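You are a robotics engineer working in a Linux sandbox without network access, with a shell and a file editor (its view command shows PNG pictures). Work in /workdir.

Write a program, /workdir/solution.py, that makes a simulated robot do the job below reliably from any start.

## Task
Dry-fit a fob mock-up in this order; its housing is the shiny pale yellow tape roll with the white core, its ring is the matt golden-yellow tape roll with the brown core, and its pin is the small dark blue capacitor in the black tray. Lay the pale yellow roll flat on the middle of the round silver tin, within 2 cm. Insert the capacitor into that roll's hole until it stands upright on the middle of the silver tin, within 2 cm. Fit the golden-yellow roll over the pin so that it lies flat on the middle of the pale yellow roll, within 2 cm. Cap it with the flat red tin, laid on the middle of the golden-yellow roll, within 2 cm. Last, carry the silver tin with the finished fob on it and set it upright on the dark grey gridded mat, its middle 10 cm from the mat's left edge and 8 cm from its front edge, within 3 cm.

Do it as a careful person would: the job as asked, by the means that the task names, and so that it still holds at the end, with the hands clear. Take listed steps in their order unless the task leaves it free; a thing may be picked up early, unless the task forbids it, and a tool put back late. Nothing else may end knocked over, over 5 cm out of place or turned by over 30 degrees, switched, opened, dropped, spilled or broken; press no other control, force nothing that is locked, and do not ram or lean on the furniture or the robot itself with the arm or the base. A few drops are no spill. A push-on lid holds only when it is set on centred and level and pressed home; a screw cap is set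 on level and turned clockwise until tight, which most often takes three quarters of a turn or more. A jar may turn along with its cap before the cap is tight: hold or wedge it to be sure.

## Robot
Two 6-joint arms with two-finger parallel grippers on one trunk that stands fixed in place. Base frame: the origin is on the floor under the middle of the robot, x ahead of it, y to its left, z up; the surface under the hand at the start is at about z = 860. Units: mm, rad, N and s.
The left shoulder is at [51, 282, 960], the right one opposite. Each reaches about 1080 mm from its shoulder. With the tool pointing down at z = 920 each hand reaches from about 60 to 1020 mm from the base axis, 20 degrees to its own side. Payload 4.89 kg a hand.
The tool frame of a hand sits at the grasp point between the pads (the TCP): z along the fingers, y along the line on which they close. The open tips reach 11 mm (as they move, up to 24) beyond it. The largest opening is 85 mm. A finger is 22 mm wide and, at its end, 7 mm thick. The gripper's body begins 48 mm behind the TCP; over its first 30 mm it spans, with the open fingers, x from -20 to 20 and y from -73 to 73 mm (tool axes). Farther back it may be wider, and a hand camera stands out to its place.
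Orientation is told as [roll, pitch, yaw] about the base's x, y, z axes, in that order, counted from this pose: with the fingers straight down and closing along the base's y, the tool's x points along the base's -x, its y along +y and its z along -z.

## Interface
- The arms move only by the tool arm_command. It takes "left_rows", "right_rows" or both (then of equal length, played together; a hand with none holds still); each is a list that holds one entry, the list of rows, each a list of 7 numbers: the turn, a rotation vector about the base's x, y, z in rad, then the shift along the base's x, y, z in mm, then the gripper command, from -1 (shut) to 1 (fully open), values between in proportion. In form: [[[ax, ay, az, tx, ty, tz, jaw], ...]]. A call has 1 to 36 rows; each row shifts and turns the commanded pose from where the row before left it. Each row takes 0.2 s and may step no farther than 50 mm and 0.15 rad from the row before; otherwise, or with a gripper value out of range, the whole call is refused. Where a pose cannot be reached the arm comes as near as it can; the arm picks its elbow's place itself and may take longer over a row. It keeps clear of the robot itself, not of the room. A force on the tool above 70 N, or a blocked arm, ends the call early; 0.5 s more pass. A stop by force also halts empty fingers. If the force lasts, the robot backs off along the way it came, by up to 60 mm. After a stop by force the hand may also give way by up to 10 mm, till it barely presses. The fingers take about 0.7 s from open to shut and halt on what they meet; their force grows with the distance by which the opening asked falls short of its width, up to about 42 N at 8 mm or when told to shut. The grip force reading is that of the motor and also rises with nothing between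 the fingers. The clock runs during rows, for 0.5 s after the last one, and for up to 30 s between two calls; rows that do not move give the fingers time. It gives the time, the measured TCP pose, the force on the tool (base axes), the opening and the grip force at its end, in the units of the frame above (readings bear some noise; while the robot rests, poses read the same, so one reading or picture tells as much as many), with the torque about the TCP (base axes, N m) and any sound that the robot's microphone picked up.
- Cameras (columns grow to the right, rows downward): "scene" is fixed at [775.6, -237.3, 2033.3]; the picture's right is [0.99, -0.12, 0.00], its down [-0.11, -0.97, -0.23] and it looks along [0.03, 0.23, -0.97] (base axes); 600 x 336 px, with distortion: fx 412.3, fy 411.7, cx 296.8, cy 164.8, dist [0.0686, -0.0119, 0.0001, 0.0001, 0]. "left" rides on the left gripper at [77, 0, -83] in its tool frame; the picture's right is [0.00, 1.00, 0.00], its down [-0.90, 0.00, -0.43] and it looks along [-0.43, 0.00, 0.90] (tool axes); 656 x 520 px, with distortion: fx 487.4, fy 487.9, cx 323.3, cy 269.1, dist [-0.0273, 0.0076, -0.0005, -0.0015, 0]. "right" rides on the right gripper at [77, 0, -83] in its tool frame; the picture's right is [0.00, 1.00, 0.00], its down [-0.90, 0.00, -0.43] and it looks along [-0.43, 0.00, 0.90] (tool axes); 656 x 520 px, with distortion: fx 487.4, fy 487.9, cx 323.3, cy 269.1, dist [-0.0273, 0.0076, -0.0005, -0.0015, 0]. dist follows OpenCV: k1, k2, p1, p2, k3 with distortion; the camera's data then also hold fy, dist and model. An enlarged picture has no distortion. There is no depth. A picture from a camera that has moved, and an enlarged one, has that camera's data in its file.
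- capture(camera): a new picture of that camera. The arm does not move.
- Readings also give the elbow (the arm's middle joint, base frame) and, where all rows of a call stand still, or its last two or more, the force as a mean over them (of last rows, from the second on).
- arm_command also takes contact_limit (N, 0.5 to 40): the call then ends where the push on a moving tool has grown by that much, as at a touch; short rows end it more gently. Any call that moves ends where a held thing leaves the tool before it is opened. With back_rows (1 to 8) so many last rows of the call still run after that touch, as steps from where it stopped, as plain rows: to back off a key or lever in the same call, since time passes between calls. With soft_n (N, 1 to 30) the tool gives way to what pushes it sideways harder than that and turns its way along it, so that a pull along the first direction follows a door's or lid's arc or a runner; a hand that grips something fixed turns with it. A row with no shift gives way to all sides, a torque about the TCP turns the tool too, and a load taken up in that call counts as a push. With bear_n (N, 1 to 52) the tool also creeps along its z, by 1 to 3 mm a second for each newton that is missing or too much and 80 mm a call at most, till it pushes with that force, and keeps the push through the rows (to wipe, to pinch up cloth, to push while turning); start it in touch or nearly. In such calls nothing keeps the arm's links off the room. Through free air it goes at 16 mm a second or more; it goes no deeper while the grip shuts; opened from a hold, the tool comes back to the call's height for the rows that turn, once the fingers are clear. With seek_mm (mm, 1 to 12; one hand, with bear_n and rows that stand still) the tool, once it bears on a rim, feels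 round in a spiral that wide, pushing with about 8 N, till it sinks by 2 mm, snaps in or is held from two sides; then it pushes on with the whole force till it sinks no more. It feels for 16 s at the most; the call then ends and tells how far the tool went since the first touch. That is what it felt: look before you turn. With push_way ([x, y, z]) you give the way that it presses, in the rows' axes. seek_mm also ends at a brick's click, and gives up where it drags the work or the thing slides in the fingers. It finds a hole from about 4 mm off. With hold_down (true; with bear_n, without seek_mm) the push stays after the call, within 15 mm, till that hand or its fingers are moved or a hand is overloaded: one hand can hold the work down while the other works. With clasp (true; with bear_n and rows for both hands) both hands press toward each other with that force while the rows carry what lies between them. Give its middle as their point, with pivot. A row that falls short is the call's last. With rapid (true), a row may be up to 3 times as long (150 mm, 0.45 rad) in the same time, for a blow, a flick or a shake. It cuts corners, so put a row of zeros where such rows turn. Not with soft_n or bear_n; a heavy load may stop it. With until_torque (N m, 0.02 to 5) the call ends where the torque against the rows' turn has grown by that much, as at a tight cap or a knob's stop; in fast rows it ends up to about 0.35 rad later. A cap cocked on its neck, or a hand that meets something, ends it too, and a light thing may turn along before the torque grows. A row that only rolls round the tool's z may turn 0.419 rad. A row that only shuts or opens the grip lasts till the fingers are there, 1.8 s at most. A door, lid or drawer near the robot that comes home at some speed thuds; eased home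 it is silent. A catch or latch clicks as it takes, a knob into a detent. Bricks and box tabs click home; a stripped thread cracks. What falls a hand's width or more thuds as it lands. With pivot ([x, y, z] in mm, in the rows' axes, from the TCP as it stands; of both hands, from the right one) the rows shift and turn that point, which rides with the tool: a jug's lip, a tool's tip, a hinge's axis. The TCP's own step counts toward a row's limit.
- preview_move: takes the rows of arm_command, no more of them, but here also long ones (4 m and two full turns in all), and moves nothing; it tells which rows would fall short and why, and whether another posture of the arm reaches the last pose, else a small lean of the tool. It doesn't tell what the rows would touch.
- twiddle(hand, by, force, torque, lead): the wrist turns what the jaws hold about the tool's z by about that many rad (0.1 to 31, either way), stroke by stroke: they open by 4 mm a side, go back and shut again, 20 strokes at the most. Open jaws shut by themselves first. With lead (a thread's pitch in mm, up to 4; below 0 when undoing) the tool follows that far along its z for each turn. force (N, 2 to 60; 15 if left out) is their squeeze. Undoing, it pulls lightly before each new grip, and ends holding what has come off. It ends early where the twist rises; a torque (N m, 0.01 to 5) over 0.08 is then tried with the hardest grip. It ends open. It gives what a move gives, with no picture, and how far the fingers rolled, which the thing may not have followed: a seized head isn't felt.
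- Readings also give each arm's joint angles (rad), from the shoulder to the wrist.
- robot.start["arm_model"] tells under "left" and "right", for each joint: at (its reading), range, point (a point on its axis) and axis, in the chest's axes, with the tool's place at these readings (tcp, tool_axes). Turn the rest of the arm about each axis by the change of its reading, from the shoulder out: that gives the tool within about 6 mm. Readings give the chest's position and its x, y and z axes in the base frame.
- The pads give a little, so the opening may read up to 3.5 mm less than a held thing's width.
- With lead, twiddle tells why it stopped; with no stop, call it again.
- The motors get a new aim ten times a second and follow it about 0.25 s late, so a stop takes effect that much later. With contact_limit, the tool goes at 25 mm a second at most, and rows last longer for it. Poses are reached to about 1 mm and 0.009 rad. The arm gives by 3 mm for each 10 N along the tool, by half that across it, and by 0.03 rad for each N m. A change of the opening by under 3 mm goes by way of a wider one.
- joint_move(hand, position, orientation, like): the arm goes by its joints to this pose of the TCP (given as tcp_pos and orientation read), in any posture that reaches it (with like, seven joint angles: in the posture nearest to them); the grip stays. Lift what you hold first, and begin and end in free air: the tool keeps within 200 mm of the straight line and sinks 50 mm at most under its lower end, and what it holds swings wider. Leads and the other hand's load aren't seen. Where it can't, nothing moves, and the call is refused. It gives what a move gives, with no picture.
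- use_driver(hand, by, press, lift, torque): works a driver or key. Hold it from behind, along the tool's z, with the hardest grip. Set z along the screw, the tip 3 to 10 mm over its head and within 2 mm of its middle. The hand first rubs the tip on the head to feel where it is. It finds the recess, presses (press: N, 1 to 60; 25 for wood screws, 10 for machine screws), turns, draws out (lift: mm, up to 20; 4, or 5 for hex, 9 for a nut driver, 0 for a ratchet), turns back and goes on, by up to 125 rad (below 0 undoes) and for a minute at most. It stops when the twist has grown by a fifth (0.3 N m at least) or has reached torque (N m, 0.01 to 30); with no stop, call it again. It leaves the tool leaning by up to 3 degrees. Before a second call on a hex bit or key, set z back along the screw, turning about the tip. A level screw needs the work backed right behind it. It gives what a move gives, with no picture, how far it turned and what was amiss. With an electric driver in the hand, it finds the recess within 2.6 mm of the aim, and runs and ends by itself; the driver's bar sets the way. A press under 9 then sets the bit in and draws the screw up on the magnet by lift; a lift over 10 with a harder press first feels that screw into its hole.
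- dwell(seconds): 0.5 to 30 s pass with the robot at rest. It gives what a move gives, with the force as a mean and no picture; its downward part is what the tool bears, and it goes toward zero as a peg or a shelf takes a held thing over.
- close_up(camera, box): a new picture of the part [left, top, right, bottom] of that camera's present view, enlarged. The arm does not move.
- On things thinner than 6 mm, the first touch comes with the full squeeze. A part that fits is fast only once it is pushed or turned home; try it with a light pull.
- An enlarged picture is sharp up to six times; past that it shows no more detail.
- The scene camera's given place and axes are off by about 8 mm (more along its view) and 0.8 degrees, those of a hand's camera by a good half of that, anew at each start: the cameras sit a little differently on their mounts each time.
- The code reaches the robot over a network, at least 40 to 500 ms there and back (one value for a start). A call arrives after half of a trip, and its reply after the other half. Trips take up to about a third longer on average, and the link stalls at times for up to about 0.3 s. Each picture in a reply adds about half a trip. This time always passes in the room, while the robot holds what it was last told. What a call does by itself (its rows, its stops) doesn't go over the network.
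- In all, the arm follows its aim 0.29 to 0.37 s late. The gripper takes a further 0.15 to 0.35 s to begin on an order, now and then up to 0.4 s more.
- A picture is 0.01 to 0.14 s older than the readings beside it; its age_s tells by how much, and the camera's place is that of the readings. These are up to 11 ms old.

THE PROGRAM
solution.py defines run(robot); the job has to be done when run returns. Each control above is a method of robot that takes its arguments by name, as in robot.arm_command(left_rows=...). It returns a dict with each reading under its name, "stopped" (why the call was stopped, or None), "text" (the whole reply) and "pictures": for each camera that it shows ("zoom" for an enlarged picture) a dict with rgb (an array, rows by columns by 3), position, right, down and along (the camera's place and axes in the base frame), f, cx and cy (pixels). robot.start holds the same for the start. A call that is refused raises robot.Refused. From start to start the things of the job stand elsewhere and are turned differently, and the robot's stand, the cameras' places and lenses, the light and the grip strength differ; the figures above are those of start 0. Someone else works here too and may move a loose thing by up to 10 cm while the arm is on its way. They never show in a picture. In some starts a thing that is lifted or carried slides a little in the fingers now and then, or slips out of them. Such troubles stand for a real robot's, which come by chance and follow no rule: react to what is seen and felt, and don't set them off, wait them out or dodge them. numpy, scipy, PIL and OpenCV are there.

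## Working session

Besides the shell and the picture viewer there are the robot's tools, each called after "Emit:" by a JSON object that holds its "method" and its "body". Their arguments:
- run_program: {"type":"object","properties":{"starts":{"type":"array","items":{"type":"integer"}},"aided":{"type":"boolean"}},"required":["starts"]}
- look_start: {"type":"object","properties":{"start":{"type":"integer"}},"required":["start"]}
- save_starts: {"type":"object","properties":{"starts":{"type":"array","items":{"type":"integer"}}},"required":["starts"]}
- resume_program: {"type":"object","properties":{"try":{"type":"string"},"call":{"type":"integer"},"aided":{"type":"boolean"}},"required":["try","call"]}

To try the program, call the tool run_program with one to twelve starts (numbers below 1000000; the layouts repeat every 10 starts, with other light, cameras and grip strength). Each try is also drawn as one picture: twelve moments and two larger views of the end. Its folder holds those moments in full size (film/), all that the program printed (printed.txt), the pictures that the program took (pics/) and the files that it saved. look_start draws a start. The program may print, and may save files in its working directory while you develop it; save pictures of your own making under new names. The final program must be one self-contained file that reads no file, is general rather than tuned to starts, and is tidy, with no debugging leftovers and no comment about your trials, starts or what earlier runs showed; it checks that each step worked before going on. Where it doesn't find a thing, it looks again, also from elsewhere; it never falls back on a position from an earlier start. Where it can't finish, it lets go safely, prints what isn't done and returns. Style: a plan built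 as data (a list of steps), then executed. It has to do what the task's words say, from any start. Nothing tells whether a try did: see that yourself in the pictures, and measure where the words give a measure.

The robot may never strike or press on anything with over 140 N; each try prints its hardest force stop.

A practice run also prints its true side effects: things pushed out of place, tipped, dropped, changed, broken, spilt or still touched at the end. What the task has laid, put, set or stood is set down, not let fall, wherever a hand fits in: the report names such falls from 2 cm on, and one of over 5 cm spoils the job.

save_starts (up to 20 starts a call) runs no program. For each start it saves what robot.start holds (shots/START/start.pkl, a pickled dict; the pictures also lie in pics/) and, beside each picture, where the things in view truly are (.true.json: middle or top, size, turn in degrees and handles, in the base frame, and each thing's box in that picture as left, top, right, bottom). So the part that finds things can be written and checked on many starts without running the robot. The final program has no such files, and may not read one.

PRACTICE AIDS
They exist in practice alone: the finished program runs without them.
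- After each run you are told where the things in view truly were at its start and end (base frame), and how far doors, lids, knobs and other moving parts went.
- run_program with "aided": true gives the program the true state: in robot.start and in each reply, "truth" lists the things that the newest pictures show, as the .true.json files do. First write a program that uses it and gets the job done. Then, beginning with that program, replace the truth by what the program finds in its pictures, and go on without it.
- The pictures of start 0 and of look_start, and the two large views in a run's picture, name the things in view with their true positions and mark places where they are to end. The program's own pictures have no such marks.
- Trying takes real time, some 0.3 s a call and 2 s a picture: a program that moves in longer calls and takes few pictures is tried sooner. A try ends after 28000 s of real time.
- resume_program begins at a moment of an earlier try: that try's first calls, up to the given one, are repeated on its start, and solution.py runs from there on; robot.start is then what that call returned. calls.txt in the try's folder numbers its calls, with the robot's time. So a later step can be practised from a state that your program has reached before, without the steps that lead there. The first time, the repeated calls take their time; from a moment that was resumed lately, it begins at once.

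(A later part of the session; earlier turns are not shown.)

Emit:
{"method": "run_program", "body": {"starts": [10,11,12,13,14,15,16,19], "aided": true}}

```text
start 10: the program ran to its end; ended at 46 s after 31 calls; force stops 0; side effects: none; picture: runs/010_start10/film.png
truly, at the start (base frame, mm): heat tape roll middle [757.0, 125.0, 870.0], turned -82.0 degrees; alcohol pad tin middle [713.0, 26.0, 871.0], turned -83.0 degrees; capacitor middle [720.0, 280.0, 879.0], turned -90.0 degrees; insulating tape middle [620.0, -93.0, 869.0], turned 167.0 degrees; flux tin middle [700.0, -290.0, 864.0], turned -90.0 degrees; gridded bench mat middle [1044.0, -87.0, 861.0], turned -90.0 degrees; antistatic tray middle [720.0, 280.0, 871.0], turned -90.0 degrees; flux tin lid middle [700.0, -290.0, 867.0], turned -90.0 degrees; supply lead plug middle [888.0, 250.0, 863.0], turned -90.0 degrees
truly, at the end (base frame, mm): heat tape roll middle [757.0, 125.0, 870.0], turned -82.0 degrees; alcohol pad tin middle [713.0, 26.0, 871.0], turned -83.0 degrees; capacitor middle [720.0, 280.0, 879.0], turned -90.0 degrees; insulating tape middle [620.0, -93.0, 869.0], turned 167.0 degrees; flux tin middle [700.0, -290.0, 864.0], turned -90.0 degrees; gridded bench mat middle [1044.0, -87.0, 861.0], turned -90.0 degrees; flux tin lid middle [700.0, -290.0, 867.0], turned -90.0 degrees; antistatic tray middle [720.0, 280.0, 871.0], turned -90.0 degrees; cleaning cloth middle [668.0, 618.0, 861.0], its own corners [[582.0, 693.0, 861.0], [593.0, 536.0, 861.0], [750.0, 545.0, 861.0], [739.0, 702.0, 861.0]], 100% lying open
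truly, parts that move: reset lever turns from 0 (shut) to 22 (open) degrees: -0 at the start, -0 to -0 on the way, -0 at the end; fan rotor turns from 0 (shut) to 360 (open) degrees: 0 at the start, 0 to 0 on the way, 0 at the end; disc hub turns from 0 (shut) to 360 (open) degrees: -0 at the start, -0 to -0 on the way, -0 at the end

start 11: the program ran to its end; ended at 51 s after 31 calls; force stops 0; side effects: spirit pad was dragged, not carried; picture: runs/010_start11/film.png
truly, at the start (base frame, mm): heat tape roll middle [565.0, -156.0, 870.0], turned -150.0 degrees; alcohol pad tin middle [673.0, 64.0, 871.0], turned 13.0 degrees; capacitor middle [670.0, 280.0, 879.0], turned -90.0 degrees; insulating tape middle [549.0, -54.0, 869.0], turned -104.0 degrees; flux tin middle [650.0, -290.0, 864.0], turned -90.0 degrees; gridded bench mat middle [994.0, -87.0, 861.0], turned -90.0 degrees; antistatic tray middle [670.0, 280.0, 871.0], turned -90.0 degrees; flux tin lid middle [650.0, -290.0, 867.0], turned -90.0 degrees; supply lead plug middle [838.0, 250.0, 863.0], turned -90.0 degrees; antistatic brush middle [790.0, 470.0, 868.0], turned 0.0 degrees; card adapter middle [892.0, -204.0, 909.0], turned -88.0 degrees
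truly, at the end (base frame, mm): heat tape roll middle [565.0, -156.0, 870.0], turned -150.0 degrees; alcohol pad tin middle [618.0, 123.0, 871.0], turned 23.0 degrees; capacitor middle [670.0, 280.0, 879.0], turned -90.0 degrees; insulating tape middle [549.0, -54.0, 869.0], turned -104.0 degrees; flux tin middle [650.0, -290.0, 864.0], turned -90.0 degrees; gridded bench mat middle [994.0, -87.0, 861.0], turned -90.0 degrees; flux tin lid middle [650.0, -290.0, 867.0], turned -90.0 degrees; antistatic tray middle [670.0, 280.0, 871.0], turned -90.0 degrees; fine screwdriver middle [771.0, -526.0, 865.0], turned 92.0 degrees
truly, parts that move: reset lever turns from 0 (shut) to 22 (open) degrees: -0 at the start, -0 to -0 on the way, -0 at the end; fan push switch slides from 0 (shut) to 3 (open) mm: -0 at the start, -0 to -0 on the way, -0 at the end; fan rotor turns from 0 (shut) to 360 (open) degrees: 0 at the start, 0 to 0 on the way, 0 at the end; disc hub turns from 0 (shut) to 360 (open) degrees: -0 at the start, -0 to -0 on the way, -0 at the end

start 12: the program ran to its end; ended at 46 s after 31 calls; force stops 0; side effects: none; picture: runs/010_start12/film.png
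truly, at the start (base frame, mm): heat tape roll middle [727.0, -10.0, 870.0], turned 179.0 degrees; alcohol pad tin middle [720.0, 83.0, 871.0], turned -140.0 degrees; capacitor middle [770.0, 280.0, 879.0], turned -90.0 degrees; insulating tape middle [707.0, -210.0, 869.0], turned -22.0 degrees; flux tin middle [750.0, -290.0, 864.0], turned -90.0 degrees; gridded bench mat middle [1094.0, -87.0, 861.0], turned -90.0 degrees; flux tin lid middle [750.0, -290.0, 867.0], turned -90.0 degrees; antistatic tray middle [770.0, 280.0, 871.0], turned -90.0 degrees; four-port controller board middle [976.0, -74.0, 882.0], turned -90.0 degrees; card loader board middle [990.0, -213.0, 882.0], turned -88.0 degrees; disc hub middle [1020.0, -203.0, 919.0], turned to -0.0 degrees (shut 0.0, open 360.0)
truly, at the end (base frame, mm): heat tape roll middle [727.0, -10.0, 870.0], turned 179.0 degrees; alcohol pad tin middle [720.0, 83.0, 871.0], turned -140.0 degrees; capacitor middle [770.0, 280.0, 879.0], turned -90.0 degrees; insulating tape middle [707.0, -210.0, 869.0], turned -22.0 degrees; flux tin middle [750.0, -290.0, 864.0], turned -90.0 degrees; gridded bench mat middle [1094.0, -87.0, 861.0], turned -90.0 degrees; flux tin lid middle [750.0, -290.0, 867.0], turned -90.0 degrees; antistatic tray middle [770.0, 280.0, 871.0], turned -90.0 degrees
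truly, parts that move: disc hub turns from 0 (shut) to 360 (open) degrees: -0 at the start, -0 to -0 on the way, -0 at the end; fan rotor turns from 0 (shut) to 360 (open) degrees: 0 at the start, 0 to 0 on the way, 0 at the end; voltage dial turns from 0 (shut) to 240 (open) degrees: 0 at the start, 0 to 0 on the way, 0 at the end

start 13: the program ran to its end; ended at 50 s after 31 calls; force stops 0; side effects: none; picture: runs/010_start13/film.png
truly, at the start (base frame, mm): heat tape roll middle [592.0, 90.0, 870.0], turned 63.0 degrees; alcohol pad tin middle [726.0, -16.0, 871.0], turned 90.0 degrees; capacitor middle [720.0, 230.0, 879.0], turned -90.0 degrees; insulating tape middle [697.0, -438.0, 869.0], turned 117.0 degrees; flux tin middle [700.0, -340.0, 864.0], turned -90.0 degrees; gridded bench mat middle [1044.0, -137.0, 861.0], turned -90.0 degrees; flux tin lid middle [700.0, -340.0, 867.0], turned -90.0 degrees; card adapter middle [942.0, -254.0, 909.0], turned -88.0 degrees; fine screwdriver middle [821.0, -576.0, 865.0], turned 92.0 degrees; card loader board middle [940.0, -263.0, 882.0], turned -88.0 degrees; disc hub middle [970.0, -253.0, 919.0], turned to -0.0 degrees (shut 0.0, open 360.0); fine screwdriver middle [838.0, -580.0, 865.0], turned 90.0 degrees; fine screwdriver middle [855.0, -584.0, 865.0], turned 88.0 degrees; printed drive tray middle [980.0, -255.0, 897.0], turned -90.0 degrees; antistatic tray middle [720.0, 230.0, 871.0], turned -90.0 degrees; green test board middle [935.0, -535.0, 865.0], turned -86.0 degrees
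truly, at the end (base frame, mm): heat tape roll middle [592.0, 90.0, 870.0], turned 63.0 degrees; alcohol pad tin middle [726.0, -16.0, 871.0], turned 90.0 degrees; capacitor middle [720.0, 230.0, 879.0], turned -90.0 degrees; insulating tape middle [697.0, -438.0, 869.0], turned 117.0 degrees; flux tin middle [700.0, -340.0, 864.0], turned -90.0 degrees; gridded bench mat middle [1044.0, -137.0, 861.0], turned -90.0 degrees; flux tin lid middle [700.0, -340.0, 867.0], turned -90.0 degrees; antistatic tray middle [720.0, 230.0, 871.0], turned -90.0 degrees
truly, parts that move: disc hub turns from 0 (shut) to 360 (open) degrees: -0 at the start, -0 to -0 on the way, -0 at the end; reset lever turns from 0 (shut) to 22 (open) degrees: -0 at the start, -0 to -0 on the way, -0 at the end

start 14: the program ran to its end; ended at 43 s after 31 calls; force stops 0; side effects: none; picture: runs/010_start14/film.png
truly, at the start (base frame, mm): heat tape roll middle [732.0, -265.0, 870.0], turned 156.0 degrees; alcohol pad tin middle [724.0, 29.0, 871.0], turned 129.0 degrees; capacitor middle [720.0, 230.0, 879.0], turned -90.0 degrees; insulating tape middle [608.0, -140.0, 869.0], turned 16.0 degrees; flux tin middle [700.0, -340.0, 864.0], turned -90.0 degrees; gridded bench mat middle [1044.0, -137.0, 861.0], turned -90.0 degrees; flux tin lid middle [700.0, -340.0, 867.0], turned -90.0 degrees; antistatic tray middle [720.0, 230.0, 871.0], turned -90.0 degrees; card adapter middle [942.0, -254.0, 909.0], turned -88.0 degrees; card loader board middle [940.0, -263.0, 882.0], turned -88.0 degrees; disc hub middle [970.0, -253.0, 919.0], turned to -0.0 degrees (shut 0.0, open 360.0); fine screwdriver middle [821.0, -576.0, 865.0], turned 92.0 degrees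; fine screwdriver middle [838.0, -580.0, 865.0], turned 90.0 degrees; supply lead plug middle [888.0, 200.0, 863.0], turned -90.0 degrees; fine screwdriver middle [855.0, -584.0, 865.0], turned 88.0 degrees; printed drive tray middle [980.0, -255.0, 897.0], turned -90.0 degrees
truly, at the end (base frame, mm): heat tape roll middle [732.0, -265.0, 870.0], turned 156.0 degrees; alcohol pad tin middle [724.0, 29.0, 871.0], turned 129.0 degrees; capacitor middle [720.0, 230.0, 879.0], turned -90.0 degrees; insulating tape middle [608.0, -140.0, 869.0], turned 16.0 degrees; flux tin middle [700.0, -340.0, 864.0], turned -90.0 degrees; gridded bench mat middle [1044.0, -137.0, 861.0], turned -90.0 degrees; flux tin lid middle [700.0, -340.0, 867.0], turned -90.0 degrees; antistatic tray middle [720.0, 230.0, 871.0], turned -90.0 degrees
truly, parts that move: disc hub turns from 0 (shut) to 360 (open) degrees: -0 at the start, -0 to -0 on the way, -0 at the end; reset lever turns from 0 (shut) to 22 (open) degrees: -0 at the start, -0 to -0 on the way, -0 at the end; voltage dial turns from 0 (shut) to 240 (open) degrees: 0 at the start, 0 to 0 on the way, 0 at the end

start 15: the program ran to its end; ended at 49 s after 31 calls; force stops 0; side effects: none; picture: runs/010_start15/film.png
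truly, at the start (base frame, mm): heat tape roll middle [543.0, -35.0, 870.0], turned -180.0 degrees; alcohol pad tin middle [649.0, 109.0, 871.0], turned -119.0 degrees; capacitor middle [670.0, 330.0, 879.0], turned -90.0 degrees; insulating tape middle [645.0, -364.0, 869.0], turned 56.0 degrees; flux tin middle [650.0, -240.0, 864.0], turned -90.0 degrees; gridded bench mat middle [994.0, -37.0, 861.0], turned -90.0 degrees; antistatic tray middle [670.0, 330.0, 871.0], turned -90.0 degrees; flux tin lid middle [650.0, -240.0, 867.0], turned -90.0 degrees; supply lead plug middle [838.0, 300.0, 863.0], turned -90.0 degrees; antistatic brush middle [790.0, 520.0, 868.0], turned 0.0 degrees; fine screwdriver middle [771.0, -476.0, 865.0], turned 92.0 degrees; fine screwdriver middle [788.0, -480.0, 865.0], turned 90.0 degrees; card adapter middle [892.0, -154.0, 909.0], turned -88.0 degrees; supply lead middle [917.0, 399.0, 863.0]; fine screwdriver middle [805.0, -484.0, 865.0], turned 88.0 degrees; card loader board middle [890.0, -163.0, 882.0], turned -88.0 degrees
truly, at the end (base frame, mm): heat tape roll middle [543.0, -35.0, 870.0], turned -180.0 degrees; alcohol pad tin middle [649.0, 109.0, 871.0], turned -119.0 degrees; capacitor middle [670.0, 330.0, 879.0], turned -90.0 degrees; insulating tape middle [645.0, -364.0, 869.0], turned 56.0 degrees; flux tin middle [650.0, -240.0, 864.0], turned -90.0 degrees; gridded bench mat middle [994.0, -37.0, 861.0], turned -90.0 degrees; antistatic tray middle [670.0, 330.0, 871.0], turned -90.0 degrees; flux tin lid middle [650.0, -240.0, 867.0], turned -90.0 degrees; cleaning cloth middle [619.0, 668.0, 861.0], its own corners [[532.0, 743.0, 861.0], [544.0, 586.0, 861.0], [700.0, 595.0, 861.0], [689.0, 752.0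, 861.0]], 100% lying open; fine screwdriver middle [771.0, -476.0, 865.0], turned 92.0 degrees; fine screwdriver middle [788.0, -480.0, 865.0], turned 90.0 degrees
truly, parts that move: reset lever turns from 0 (shut) to 22 (open) degrees: -0 at the start, -0 to -0 on the way, -0 at the end; disc hub turns from 0 (shut) to 360 (open) degrees: -0 at the start, -0 to -0 on the way, -0 at the end; fan rotor turns from 0 (shut) to 360 (open) degrees: 0 at the start, 0 to 0 on the way, 0 at the end; fan push switch slides from 0 (shut) to 3 (open) mm: -0 at the start, -0 to -0 on the way, -0 at the end

start 16: the program ran to its end; ended at 54 s after 31 calls; force stops 0; side effects: none; picture: runs/010_start16/film.png
truly, at the start (base frame, mm): heat tape roll middle [773.0, -190.0, 870.0], turned -74.0 degrees; alcohol pad tin middle [715.0, 77.0, 871.0], turned -136.0 degrees; capacitor middle [720.0, 280.0, 879.0], turned -90.0 degrees; insulating tape middle [584.0, -204.0, 869.0], turned -128.0 degrees; flux tin middle [700.0, -290.0, 864.0], turned -90.0 degrees; gridded bench mat middle [1044.0, -87.0, 861.0], turned -90.0 degrees; antistatic tray middle [720.0, 280.0, 871.0], turned -90.0 degrees; flux tin lid middle [700.0, -290.0, 867.0], turned -90.0 degrees; supply lead plug middle [888.0, 250.0, 863.0], turned -90.0 degrees
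truly, at the end (base frame, mm): heat tape roll middle [773.0, -190.0, 870.0], turned -74.0 degrees; alcohol pad tin middle [715.0, 77.0, 871.0], turned -136.0 degrees; capacitor middle [720.0, 280.0, 879.0], turned -90.0 degrees; insulating tape middle [584.0, -204.0, 869.0], turned -128.0 degrees; flux tin middle [700.0, -290.0, 864.0], turned -90.0 degrees; gridded bench mat middle [1044.0, -87.0, 861.0], turned -90.0 degrees; flux tin lid middle [700.0, -290.0, 867.0], turned -90.0 degrees; antistatic tray middle [720.0, 280.0, 871.0], turned -90.0 degrees; cleaning cloth middle [668.0, 618.0, 861.0], its own corners [[582.0, 693.0, 861.0], [593.0, 536.0, 861.0], [750.0, 545.0, 861.0], [739.0, 702.0, 861.0]], 100% lying open
truly, parts that move: reset lever turns from 0 (shut) to 22 (open) degrees: -0 at the start, -0 to -0 on the way, -0 at the end; fan rotor turns from 0 (shut) to 360 (open) degrees: 0 at the start, 0 to 0 on the way, 0 at the end; disc hub turns from 0 (shut) to 360 (open) degrees: -0 at the start, -0 to -0 on the way, -0 at the end

start 19: the program ran to its end; ended at 44 s after 31 calls; force stops 0; side effects: none; picture: runs/010_start19/film.png
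truly, at the start (base frame, mm): heat tape roll middle [674.0, -194.0, 870.0], turned -107.0 degrees; alcohol pad tin middle [680.0, 31.0, 871.0], turned -6.0 degrees; capacitor middle [720.0, 230.0, 879.0], turned -90.0 degrees; insulating tape middle [580.0, -408.0, 869.0], turned 89.0 degrees; flux tin middle [700.0, -340.0, 864.0], turned -90.0 degrees; gridded bench mat middle [1044.0, -137.0, 861.0], turned -90.0 degrees; antistatic tray middle [720.0, 230.0, 871.0], turned -90.0 degrees; flux tin lid middle [700.0, -340.0, 867.0], turned -90.0 degrees; supply lead plug middle [888.0, 200.0, 863.0], turned -90.0 degrees
truly, at the end (base frame, mm): heat tape roll middle [674.0, -194.0, 870.0], turned -107.0 degrees; alcohol pad tin middle [680.0, 31.0, 871.0], turned -6.0 degrees; capacitor middle [720.0, 230.0, 879.0], turned -90.0 degrees; insulating tape middle [580.0, -408.0, 869.0], turned 89.0 degrees; flux tin middle [700.0, -340.0, 864.0], turned -90.0 degrees; gridded bench mat middle [1044.0, -137.0, 861.0], turned -90.0 degrees; flux tin lid middle [700.0, -340.0, 867.0], turned -90.0 degrees; cleaning cloth middle [668.0, 568.0, 861.0], its own corners [[582.0, 643.0, 861.0], [594.0, 486.0, 861.0], [750.0, 495.0, 861.0], [739.0, 652.0, 861.0]], 100% lying open; antistatic tray middle [720.0, 230.0, 871.0], turned -90.0 degrees
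truly, parts that move: reset lever turns from 0 (shut) to 22 (open) degrees: -0 at the start, -0 to -0 on the way, -0 at the end; fan rotor turns from 0 (shut) to 360 (open) degrees: 0 at the start, 0 to 0 on the way, 0 at the end; voltage dial turns from 0 (shut) to 240 (open) degrees: 0 at the start, 0 to 0 on the way, 0 at the end; disc hub turns from 0 (shut) to 360 (open) degrees: -0 at the start, -0 to -0 on the way, -0 at the end
```

```bash
cd /workdir && ls && ls dev runs && cat dev/aided2.py dev/head2.py dev/kin.py dev/data.py dev/mont.py
```

```text
dev
pics
runs
shots
solution.py
start0
dev:
aided1.py
aided2.py
data.py
head.py
head2.py
kin.py
meas.py
mkflat.py
mont.py
show.sh

runs:
002_start0
003_start0
003_start7
004_start1
004_start7
005_start0
005_start1
005_start2
005_start3
005_start4
005_start5
005_start6
005_start8
006_start8
007_start8
008_start8
009_start8
010_start10
010_start11
010_start12
010_start13
010_start14
010_start15
010_start16
010_start19
import numpy as np, pickle, time
from scipy.spatial.transform import Rotation as Ro
R0=np.diag([-1.,1,-1])
Z=860.
N=dict(pale='heat tape roll',silver='alcohol pad tin',pin='capacitor',gold='insulating tape',red='flux tin',lid='flux tin lid',mat='gridded bench mat',tray='antistatic tray')
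def tip(w): return np.interp(w,[0,15,30,48,60,72,85],[24.1,24.2,23.5,21.3,18.9,15.6,10.9])
def ori(yaw=0,pitch=0): return Ro.from_euler('xyz',[0,pitch,yaw])
def fk(m,q):
    R=np.eye(3); t=np.zeros(3); pts=[]; ax=[]
    for a,p,d in zip(np.array(m['axis']),np.array(m['point']),q-np.array(m['at'])):
        pts.append(R@p+t); ax.append(R@a)
        r=Ro.from_rotvec(a*d).as_matrix(); t=t+R@(p-r@p); R=R@r
    return R@m['tcp']+t,R@np.array(m['tool_axes']).T,np.array(pts),np.array(ax)
def run(robot):
    import contextlib
    with open('out.txt','w') as f, contextlib.redirect_stdout(f): run1(robot)
def run1(robot):
    st={'r':robot.start}; T={}; log=[]; last={}
    cmd={h:(np.array(robot.start[h+'_tcp_pos']),Ro.from_euler('xyz',robot.start[h+'_orientation'])) for h in ('left','right')}
    jaw={'left':1,'right':1}
    def note(r):
        for t in r.get('truth',[]):
            for k,n in N.items():
                if t['name']==n:
                    T[k]=t; v=(t['centre'],t['tilt'],t['yaw'])
                    if last.get(k)!=v: print('      truth',k,*v); last[k]=v
    note(robot.start)
    def go(h,p,R=None,step=45,still=0,**k):
        p0,r0=cmd[h]; R=r0 if R is None else R; p=np.array(p,float); d=p-p0; w=(R*r0.inv()).as_rotvec()
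        n=int(max(1,np.ceil(np.linalg.norm(d)/step),np.ceil(np.linalg.norm(w)/.14))); n=min(n,36-still)
        r=robot.arm_command(**{h+'_rows':[[list(w/n)+list(d/n)+[jaw[h]]]*n+[[0]*6+[jaw[h]]]*still]},**k)
        st['r']=r; m=np.array(r[h+'_tcp_pos'])
        cmd[h]=(p,R)
        if r['stopped']:
            u=np.clip((m-p0)@d/max(d@d,1e-6),0,1); cmd[h]=(p0+u*d,Ro.from_rotvec(w*u)*r0)
        extra=r['text'].split('chest axes')[1].split('\n')[1:]
        print(r['clock'],h,np.round(p,1),'err',np.round(m-p,1),r[h+'_orientation'],'w',r[h+'_gripper_width'],r[h+'_grasp_force'],'F',r[h+'_wrist_force'],r['stopped'],extra)
        note(r)
        return r
    def grip(h,w):
        jaw[h]=w/42.5-1; return go(h,cmd[h][0])[h+'_gripper_width']
    def cap(c,tag):
        r=robot.capture(camera=c); note(r)
        log.append(dict(tag=tag,cam=c,pic=r['pictures'][c],truth=dict(T),read={k:v for k,v in st['r'].items() if k not in('pictures','truth','text')}))
    def park(h):
        p=cmd[h][0]
        if p[2]<1000: go(h,[p[0]-20,p[1],1000])
        go(h,[430,400 if h=='left' else -400,1100],ori())
    def C(k): return np.array(T[k]['centre'])
    S={'left':np.array([60,420]),'right':np.array([60,-420])}
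    def exact(p):
        for _ in range(2):
            e=np.array(p)-st['r'][h+'_tcp_pos']
            if abs(e[2])<.5 and np.linalg.norm(e)<1.3: break
            go(h,cmd[h][0]+e,step=8)
    park('left'); park('right'); cap('scene','survey')
    active=None
    for k,D,g,base in (('pale',58,4,883),('pin',15,18,883),('gold',62,4,903),('red',46,5,922)):
        for attempt in range(3):
            print('=====',k,attempt)
            if attempt: cap('scene','before '+k)
            if T[k]['tilt']>20: print('TILTED'); break
            h=min(S,key=lambda h:max(np.linalg.norm(C(k)[:2]-S[h]),np.linalg.norm(C('silver')[:2]-S[h])))
            if active and active!=h: park(active)
            active=h
            c=C(k); yaw=0
            others=[C(o)[:2] for o in ('pale','gold','red','silver') if o!=k]
            yaw=max(np.radians([0,-30,30,-60,60,90]),key=lambda a:min(60,min(np.linalg.norm(c[:2]+s*50*np.array([-np.sin(a),np.cos(a)])-o) for o in others for s in(1,-1))))
            jaw[h]=min(85,D+25)/42.5-1
            go(h,[c[0]-15,c[1],985],ori(yaw)); cap(h,'high '+k)
            for _ in range(3):
                c=C(k); foot=T[k]['foot_top_z'][0]
                go(h,[c[0],c[1],foot+65]); cap(h,'hover '+k)
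                if np.linalg.norm(C(k)-c)>3: continue
                z=foot+g+tip(D)
                go(h,[c[0],c[1],z],step=5,contact_limit=8); exact([c[0],c[1],z]); cap(h,'around '+k)
                if np.linalg.norm(C(k)-c)<3: break
                go(h,[c[0],c[1],foot+65])
            grip(h,D-3); w=grip(h,0)
            zc=dict(pale=900,pin=915,gold=924,red=934)[k]+g+tip(D)
            r=go(h,[c[0],c[1],900+g+tip(D)],step=12); cap(h,'lifted '+k)
            s=C('silver')
            if not r['stopped']:
                u=(c-s)[:2]; u=u/np.linalg.norm(u)*75
                r=go(h,[s[0]+u[0],s[1]+u[1],900+g+tip(D)],step=25)
            if not r['stopped']: r=go(h,[s[0]+u[0],s[1]+u[1],zc],step=20)
            if not r['stopped']: r=go(h,[s[0],s[1],zc],step=20)
            cap(h,'over '+k)
            if r['stopped'] or r[h+'_gripper_width']<D-6:
                print('LOST'); grip(h,85); go(h,[*cmd[h][0][:2],985]); cap(h,'lost '+k); continue
            p=cmd[h][0]+np.r_[(C('silver')-C(k))[:2],0]
            go(h,p)
            go(h,[p[0],p[1],base+g+tip(D)-5],step=2,contact_limit=3)
            grip(h,min(85,D+(5 if k=='pin' else 16)))
            go(h,[p[0],p[1],base+75],step=15); jaw[h]=1; go(h,cmd[h][0]); cap(h,'placed '+k)
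            break
    print('===== carry')
    if active!='left': park(active)
    h='left'; cap('scene','before carry'); s=C('silver'); th=np.radians(55); yaw=np.radians(100); R=ori(yaw,th)
    zt=R.apply([0,0,-1]); hd=np.r_[zt[:2]/np.linalg.norm(zt[:2]),0]
    def tcp(xy,foot): return np.r_[xy,foot+2+11*np.sin(th)]+hd*9-zt*tip(59)
    jaw[h]=1
    go(h,tcp(s[:2],Z)+[0,0,150],R); cap(h,'tilt high')
    s=C('silver'); go(h,tcp(s[:2],Z)+[0,0,85]); cap(h,'tilt hover')
    go(h,tcp(s[:2],Z),step=5,contact_limit=6); exact(tcp(s[:2],Z)); cap(h,'tilt around')
    grip(h,68); grip(h,0); cap(h,'tilt gripped')
    go(h,tcp(s[:2],Z+18),step=5)
    goal=C('mat')[:2]+[-145,200]
    r=go(h,tcp([goal[0]-110,goal[1]-10],Z+18),step=15)
    if not r['stopped']: r=go(h,tcp(goal,Z+18),step=15)
    cap(h,'tilt over')
    if not r['stopped']: go(h,tcp(goal,Z-2),step=2,contact_limit=4)
    grip(h,85); go(h,cmd[h][0]+[0,0,100],step=12); cap(h,'tilt done')
    park(h); cap('scene','end')
    import cv2
    for l in log: l['pic']=dict(l['pic'],rgb=None)
    pickle.dump(log,open('log.pkl','wb'))
import numpy as np, pickle, time
from scipy.spatial.transform import Rotation as Ro
R0=np.diag([-1.,1,-1])
Z=860.
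N=dict(pale='heat tape roll',silver='alcohol pad tin',pin='capacitor',gold='insulating tape',red='flux tin',lid='flux tin lid',mat='gridded bench mat',tray='antistatic tray')
def tip(w): return np.interp(w,[0,15,30,48,60,72,85],[24.1,24.2,23.5,21.3,18.9,15.6,10.9])
def ori(yaw=0,pitch=0): return Ro.from_euler('xyz',[0,pitch,yaw])
def fk(m,q):
    R=np.eye(3); t=np.zeros(3); pts=[]; ax=[]
    for a,p,d in zip(np.array(m['axis']),np.array(m['point']),q-np.array(m['at'])):
        pts.append(R@p+t); ax.append(R@a)
        r=Ro.from_rotvec(a*d).as_matrix(); t=t+R@(p-r@p); R=R@r
    return R@m['tcp']+t,R@np.array(m['tool_axes']).T,np.array(pts),np.array(ax)
def run(robot):
    import contextlib
    with open('out.txt','w') as f, contextlib.redirect_stdout(f): run1(robot)
def run1(robot):
    st={'r':robot.start}; T={}; log=[]; last={}
    cmd={h:(np.array(robot.start[h+'_tcp_pos']),Ro.from_euler('xyz',robot.start[h+'_orientation'])) for h in ('left','right')}
    jaw={'left':1,'right':1}
    def note(r):
        for t in r.get('truth',[]):
            for k,n in N.items():
                if t['name']==n:
                    T[k]=t; v=(t['centre'],t['tilt'],t['yaw'])
                    if last.get(k)!=v: print('      truth',k,*v); last[k]=v
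    note(robot.start)
    def go(h,p,R=None,step=45,still=0,**k):
        p0,r0=cmd[h]; R=r0 if R is None else R; p=np.array(p,float); d=p-p0; w=(R*r0.inv()).as_rotvec()
        n=int(max(1,np.ceil(np.linalg.norm(d)/step),np.ceil(np.linalg.norm(w)/.14))); n=min(n,36-still)
        r=robot.arm_command(**{h+'_rows':[[list(w/n)+list(d/n)+[jaw[h]]]*n+[[0]*6+[jaw[h]]]*still]},**k)
        st['r']=r; m=np.array(r[h+'_tcp_pos'])
        cmd[h]=(p,R)
        if r['stopped']:
            u=np.clip((m-p0)@d/max(d@d,1e-6),0,1); cmd[h]=(p0+u*d,Ro.from_rotvec(w*u)*r0)
        extra=r['text'].split('chest axes')[1].split('\n')[1:]
        print(r['clock'],h,np.round(p,1),'err',np.round(m-p,1),r[h+'_orientation'],'w',r[h+'_gripper_width'],r[h+'_grasp_force'],'F',r[h+'_wrist_force'],r['stopped'],extra)
        note(r)
        return r
    def grip(h,w):
        jaw[h]=w/42.5-1; return go(h,cmd[h][0])[h+'_gripper_width']
    def cap(c,tag):
        r=robot.capture(camera=c); note(r)
        log.append(dict(tag=tag,cam=c,pic=r['pictures'][c],truth=dict(T),read={k:v for k,v in st['r'].items() if k not in('pictures','truth','text')}))
    def park(h):
        p=cmd[h][0]
        if p[2]<1000: go(h,[p[0]-20,p[1],1000])
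        go(h,[430,400 if h=='left' else -400,1100],ori())
    def C(k): return np.array(T[k]['centre'])
    S={'left':np.array([60,420]),'right':np.array([60,-420])}
import numpy as np
from scipy.spatial.transform import Rotation as Ro
def post(side,p,R):
    z=R.apply([0,0,-1]); f=R.apply([1,0,0]); S=np.array([60,420*side,960.])
    W=p-242*z; d=W-S; al=np.arctan2(d[1],d[0])+side*np.arcsin(133.3/np.hypot(*d[:2]))
    u=np.array([np.cos(al),np.sin(al),0]); n=np.array([-u[1],u[0],0]); a=np.cross(z,n); s=np.linalg.norm(a); a/=s
    W1=W-100*a
    return dict(st=np.hypot((W1-S)@u,W1[2]-960),W=W,W1=W1,F=W1+side*127*n,q7=np.arctan2(np.cross(a,f)@-z,a@f),al=al,s=s)
if __name__=='__main__':
    print(post(1,np.array([643,-69.4,971.3]),Ro.from_euler('xyz',[0,74,110],degrees=True)))
    print(post(1,np.array([899.1,120.9,899.7]),Ro.from_euler('xyz',[0,.954,1.749])))
    print(post(1,np.array([645.8,-95.5,882]),Ro.from_euler('xyz',[0,.954,1.749])))
    for th in (60,68,74):
      for xy in [(647,-102),(774,-107),(649,109),(560,-150),(830,-190),(849,63),(849,163),(949,63),(949,163)]:
        out=[]
        for side in (1,-1):
          ok=[]
          for yaw in range(-180,180,3):
            R=Ro.from_euler('xyz',[0,th,yaw],degrees=True); p=np.r_[xy,873]-11*R.apply([0,0,-1])
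            q=post(side,p,R)
            if q['st']<808 and q['W1'][2]>925 and abs(q['q7'])<2.95: ok.append(yaw)
          out.append((ok[0],ok[-1],len(ok)) if ok else None)
        print(th,xy,out)
import pickle,glob,numpy as np
from PIL import Image
def load(run):
    L=pickle.load(open(run+'/log.pkl','rb'))
    F=sorted(f for f in glob.glob(run+'/pics/*.png') if '/000_' not in f)
    assert len(L)==len(F),(len(L),len(F))
    for l,f in zip(L,F): l['file']=f
    return L
def pic(l): return dict(l['pic'],rgb=np.array(Image.open(l['file']).convert('RGB')))
import sys
from PIL import Image, ImageDraw
def mont(files,out,cols=3,scale=1.0):
    ims=[Image.open(f).convert('RGB') for f in files]
    w=max(i.width for i in ims); h=max(i.height for i in ims)
    rows=(len(ims)+cols-1)//cols
    W=Image.new('RGB',(w*cols,h*rows))
    for k,(i,f) in enumerate(zip(ims,files)):
        ImageDraw.Draw(i).text((4,4),'/'.join(f.split('/')[-3:]),fill=(0,255,0))
        W.paste(i,(w*(k%cols),h*(k//cols)))
    if scale!=1: W=W.resize((int(W.width*scale),int(W.height*scale)),Image.LANCZOS)
    W.save(out)
if __name__=='__main__':
    mont(sys.argv[4:],sys.argv[1],int(sys.argv[2]),float(sys.argv[3]))
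```

```bash
cd /workdir && cat solution.py | tail -60; ls runs/010_start10 runs/010_start10/pics; cat runs/010_start10/pics/*left.json | head -60
```

```text
from scipy.spatial.transform import Rotation as Ro
R0=np.diag([-1.,1,-1])
Z=860.
N=dict(pale='heat tape roll',silver='alcohol pad tin',pin='capacitor',gold='insulating tape',red='flux tin',lid='flux tin lid',mat='gridded bench mat',tray='antistatic tray')
def tip(w): return np.interp(w,[0,15,30,48,60,72,85],[24.1,24.2,23.5,21.3,18.9,15.6,10.9])
def ori(yaw=0,pitch=0): return Ro.from_euler('xyz',[0,pitch,yaw])
def fk(m,q):
    R=np.eye(3); t=np.zeros(3); pts=[]; ax=[]
    for a,p,d in zip(np.array(m['axis']),np.array(m['point']),q-np.array(m['at'])):
        pts.append(R@p+t); ax.append(R@a)
        r=Ro.from_rotvec(a*d).as_matrix(); t=t+R@(p-r@p); R=R@r
    return R@m['tcp']+t,R@np.array(m['tool_axes']).T,np.array(pts),np.array(ax)
def run(robot):
    import contextlib
    with open('out.txt','w') as f, contextlib.redirect_stdout(f): run1(robot)
def run1(robot):
    st={'r':robot.start}; T={}; log=[]; last={}
    cmd={h:(np.array(robot.start[h+'_tcp_pos']),Ro.from_euler('xyz',robot.start[h+'_orientation'])) for h in ('left','right')}
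    jaw={'left':1,'right':1}
    def note(r):
        for t in r.get('truth',[]):
            for k,n in N.items():
                if t['name']==n:
                    T[k]=t; v=(t['centre'],t['tilt'],t['yaw'])
                    if last.get(k)!=v: print('      truth',k,*v); last[k]=v
    note(robot.start)
    def go(h,p,R=None,step=45,still=0,**k):
        p0,r0=cmd[h]; R=r0 if R is None else R; p=np.array(p,float); d=p-p0; w=(R*r0.inv()).as_rotvec()
        n=int(max(1,np.ceil(np.linalg.norm(d)/step),np.ceil(np.linalg.norm(w)/.14))); n=min(n,36-still)
        r=robot.arm_command(**{h+'_rows':[[list(w/n)+list(d/n)+[jaw[h]]]*n+[[0]*6+[jaw[h]]]*still]},**k)
        st['r']=r; m=np.array(r[h+'_tcp_pos'])
        cmd[h]=(p,R)
        if r['stopped']:
            u=np.clip((m-p0)@d/max(d@d,1e-6),0,1); cmd[h]=(p0+u*d,Ro.from_rotvec(w*u)*r0)
        extra=r['text'].split('chest axes')[1].split('\n')[1:]
        print(r['clock'],h,np.round(p,1),'err',np.round(m-p,1),r[h+'_orientation'],'w',r[h+'_gripper_width'],r[h+'_grasp_force'],'F',r[h+'_wrist_force'],r['stopped'],extra)
        note(r)
        return r
    def grip(h,w):
        jaw[h]=w/42.5-1; return go(h,cmd[h][0])[h+'_gripper_width']
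    def cap(c,tag):
        r=robot.capture(camera=c); note(r)
        log.append(dict(tag=tag,cam=c,pic=r['pictures'][c],truth=dict(T),read={k:v for k,v in st['r'].items() if k not in('pictures','truth','text')}))
    def park(h):
        p=cmd[h][0]
        if p[2]<1000: go(h,[p[0]-20,p[1],1000])
        go(h,[430,400 if h=='left' else -400,1100],ori())
    def C(k): return np.array(T[k]['centre'])
    S={'left':np.array([60,420]),'right':np.array([60,-420])}

    park('right'); park('left'); cap('scene','scene')
    for h,s in (('left',1),('right',-1)):
        V={'left':[(620,300,1100,0),(620,30,1100,0),(700,100,1020,70),(700,230,1040,-70)],'right':[(620,-420,1100,0),(620,-170,1100,0),(700,-200,1020,-70),(700,-330,1040,70)]}[h]
        for x,y,z,yaw in V:
            go(h,[x,y,z],ori(np.radians(yaw)),still=1); cap(h,'survey')
        for k in (('silver','pin') if h=='left' else ('silver','red')):
            c=C(k); go(h,[c[0]-10,c[1],950],ori(),still=1); cap(h,'hover '+k)
        park(h)
    for l in log: l['pic']=dict(l['pic'],rgb=None)
    pickle.dump(log,open('log.pkl','wb'))
runs/010_start10:
calls.txt
film
film.png
log.pkl
out.txt
pics
printed.txt
solution.py

runs/010_start10/pics:
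000_left.json
000_left.png
000_right.json
000_right.png
000_scene.json
000_scene.png
003_scene.json
003_scene.png
005_left.json
005_left.png
007_left.json
007_left.png
010_left.json
010_left.png
012_left.json
012_left.png
015_left.json
015_left.png
017_left.json
017_left.png
022_right.json
022_right.png
024_right.json
024_right.png
027_right.json
027_right.png
029_right.json
029_right.png
032_right.json
032_right.png
034_right.json
034_right.png
{"position": [448.0, 197.8, 1201.7], "right": [-0.0003, 1.0, -0.0006], "down": [0.9023, 0.0006, 0.4311], "along": [0.4311, -0.0005, -0.9023], "f": 487.4, "cx": 323.3, "cy": 269.1, "fy": 487.9, "dist": [-0.0273, 0.0076, -0.0005, -0.0015, 0], "model": "radial", "age_s": 0.022}{"position": [541.9, 300.8, 1181.7], "right": [0.0001, 1.0, -0.0006], "down": [0.9025, 0.0002, 0.4308], "along": [0.4308, -0.0006, -0.9025], "f": 487.4, "cx": 323.3, "cy": 269.1, "fy": 487.9, "dist": [-0.0273, 0.0076, -0.0005, -0.0015, 0], "model": "radial", "age_s": 0.044}{"position": [543.5, 30.1, 1182.4], "right": [-0.0004, 1.0, -0.0004], "down": [0.9022, 0.0006, 0.4314], "along": [0.4314, -0.0002, -0.9022], "f": 487.4, "cx": 323.3, "cy": 269.1, "fy": 487.9, "dist": [-0.0273, 0.0076, -0.0005, -0.0015, 0], "model": "radial", "age_s": 0.045}{"position": [674.7, 28.2, 1102.0], "right": [-0.9407, 0.3392, -0.001], "down": [0.3064, 0.8508, 0.4269], "along": [0.1456, 0.4012, -0.9043], "f": 487.4, "cx": 323.3, "cy": 269.1, "fy": 487.9, "dist": [-0.0273, 0.0076, -0.0005, -0.0015, 0], "model": "radial", "age_s": 0.036}{"position": [674.9, 303.1, 1121.2], "right": [0.9408, 0.3389, -0.0012], "down": [0.3059, -0.8477, 0.4332], "along": [0.1458, -0.408, -0.9013], "f": 487.4, "cx": 323.3, "cy": 269.1, "fy": 487.9, "dist": [-0.0273, 0.0076, -0.0005, -0.0015, 0], "model": "radial",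 "age_s": 0.04}{"position": [625.7, 25.5, 1031.4], "right": [-0.001, 1.0, 0.0035], "down": [0.9022, -0.0007, 0.4314], "along": [0.4314, 0.0036, -0.9022], "f": 487.4, "cx": 323.3, "cy": 269.1, "fy": 487.9, "dist": [-0.0273, 0.0076, -0.0005, -0.0015, 0], "model": "radial", "age_s": 0.028}{"position": [632.0, 279.4, 1031.9], "right": [-0.0001, 1.0, -0.0005], "down": [0.9018, 0.0003, 0.4321], "along": [0.4321, -0.0004, -0.9017], "f": 487.4, "cx": 323.3, "cy": 269.1, "fy": 487.9, "dist": [-0.0273, 0.0076, -0.0005, -0.0015, 0], "model": "radial", "age_s": 0.052}
```

```bash
cd /workdir && python3 dev/mont.py /tmp/m.png 4 0.72 $(ls runs/010_start10/pics/*.png | grep -v 000_ | grep -v scene)
```

```text
(no output)
```

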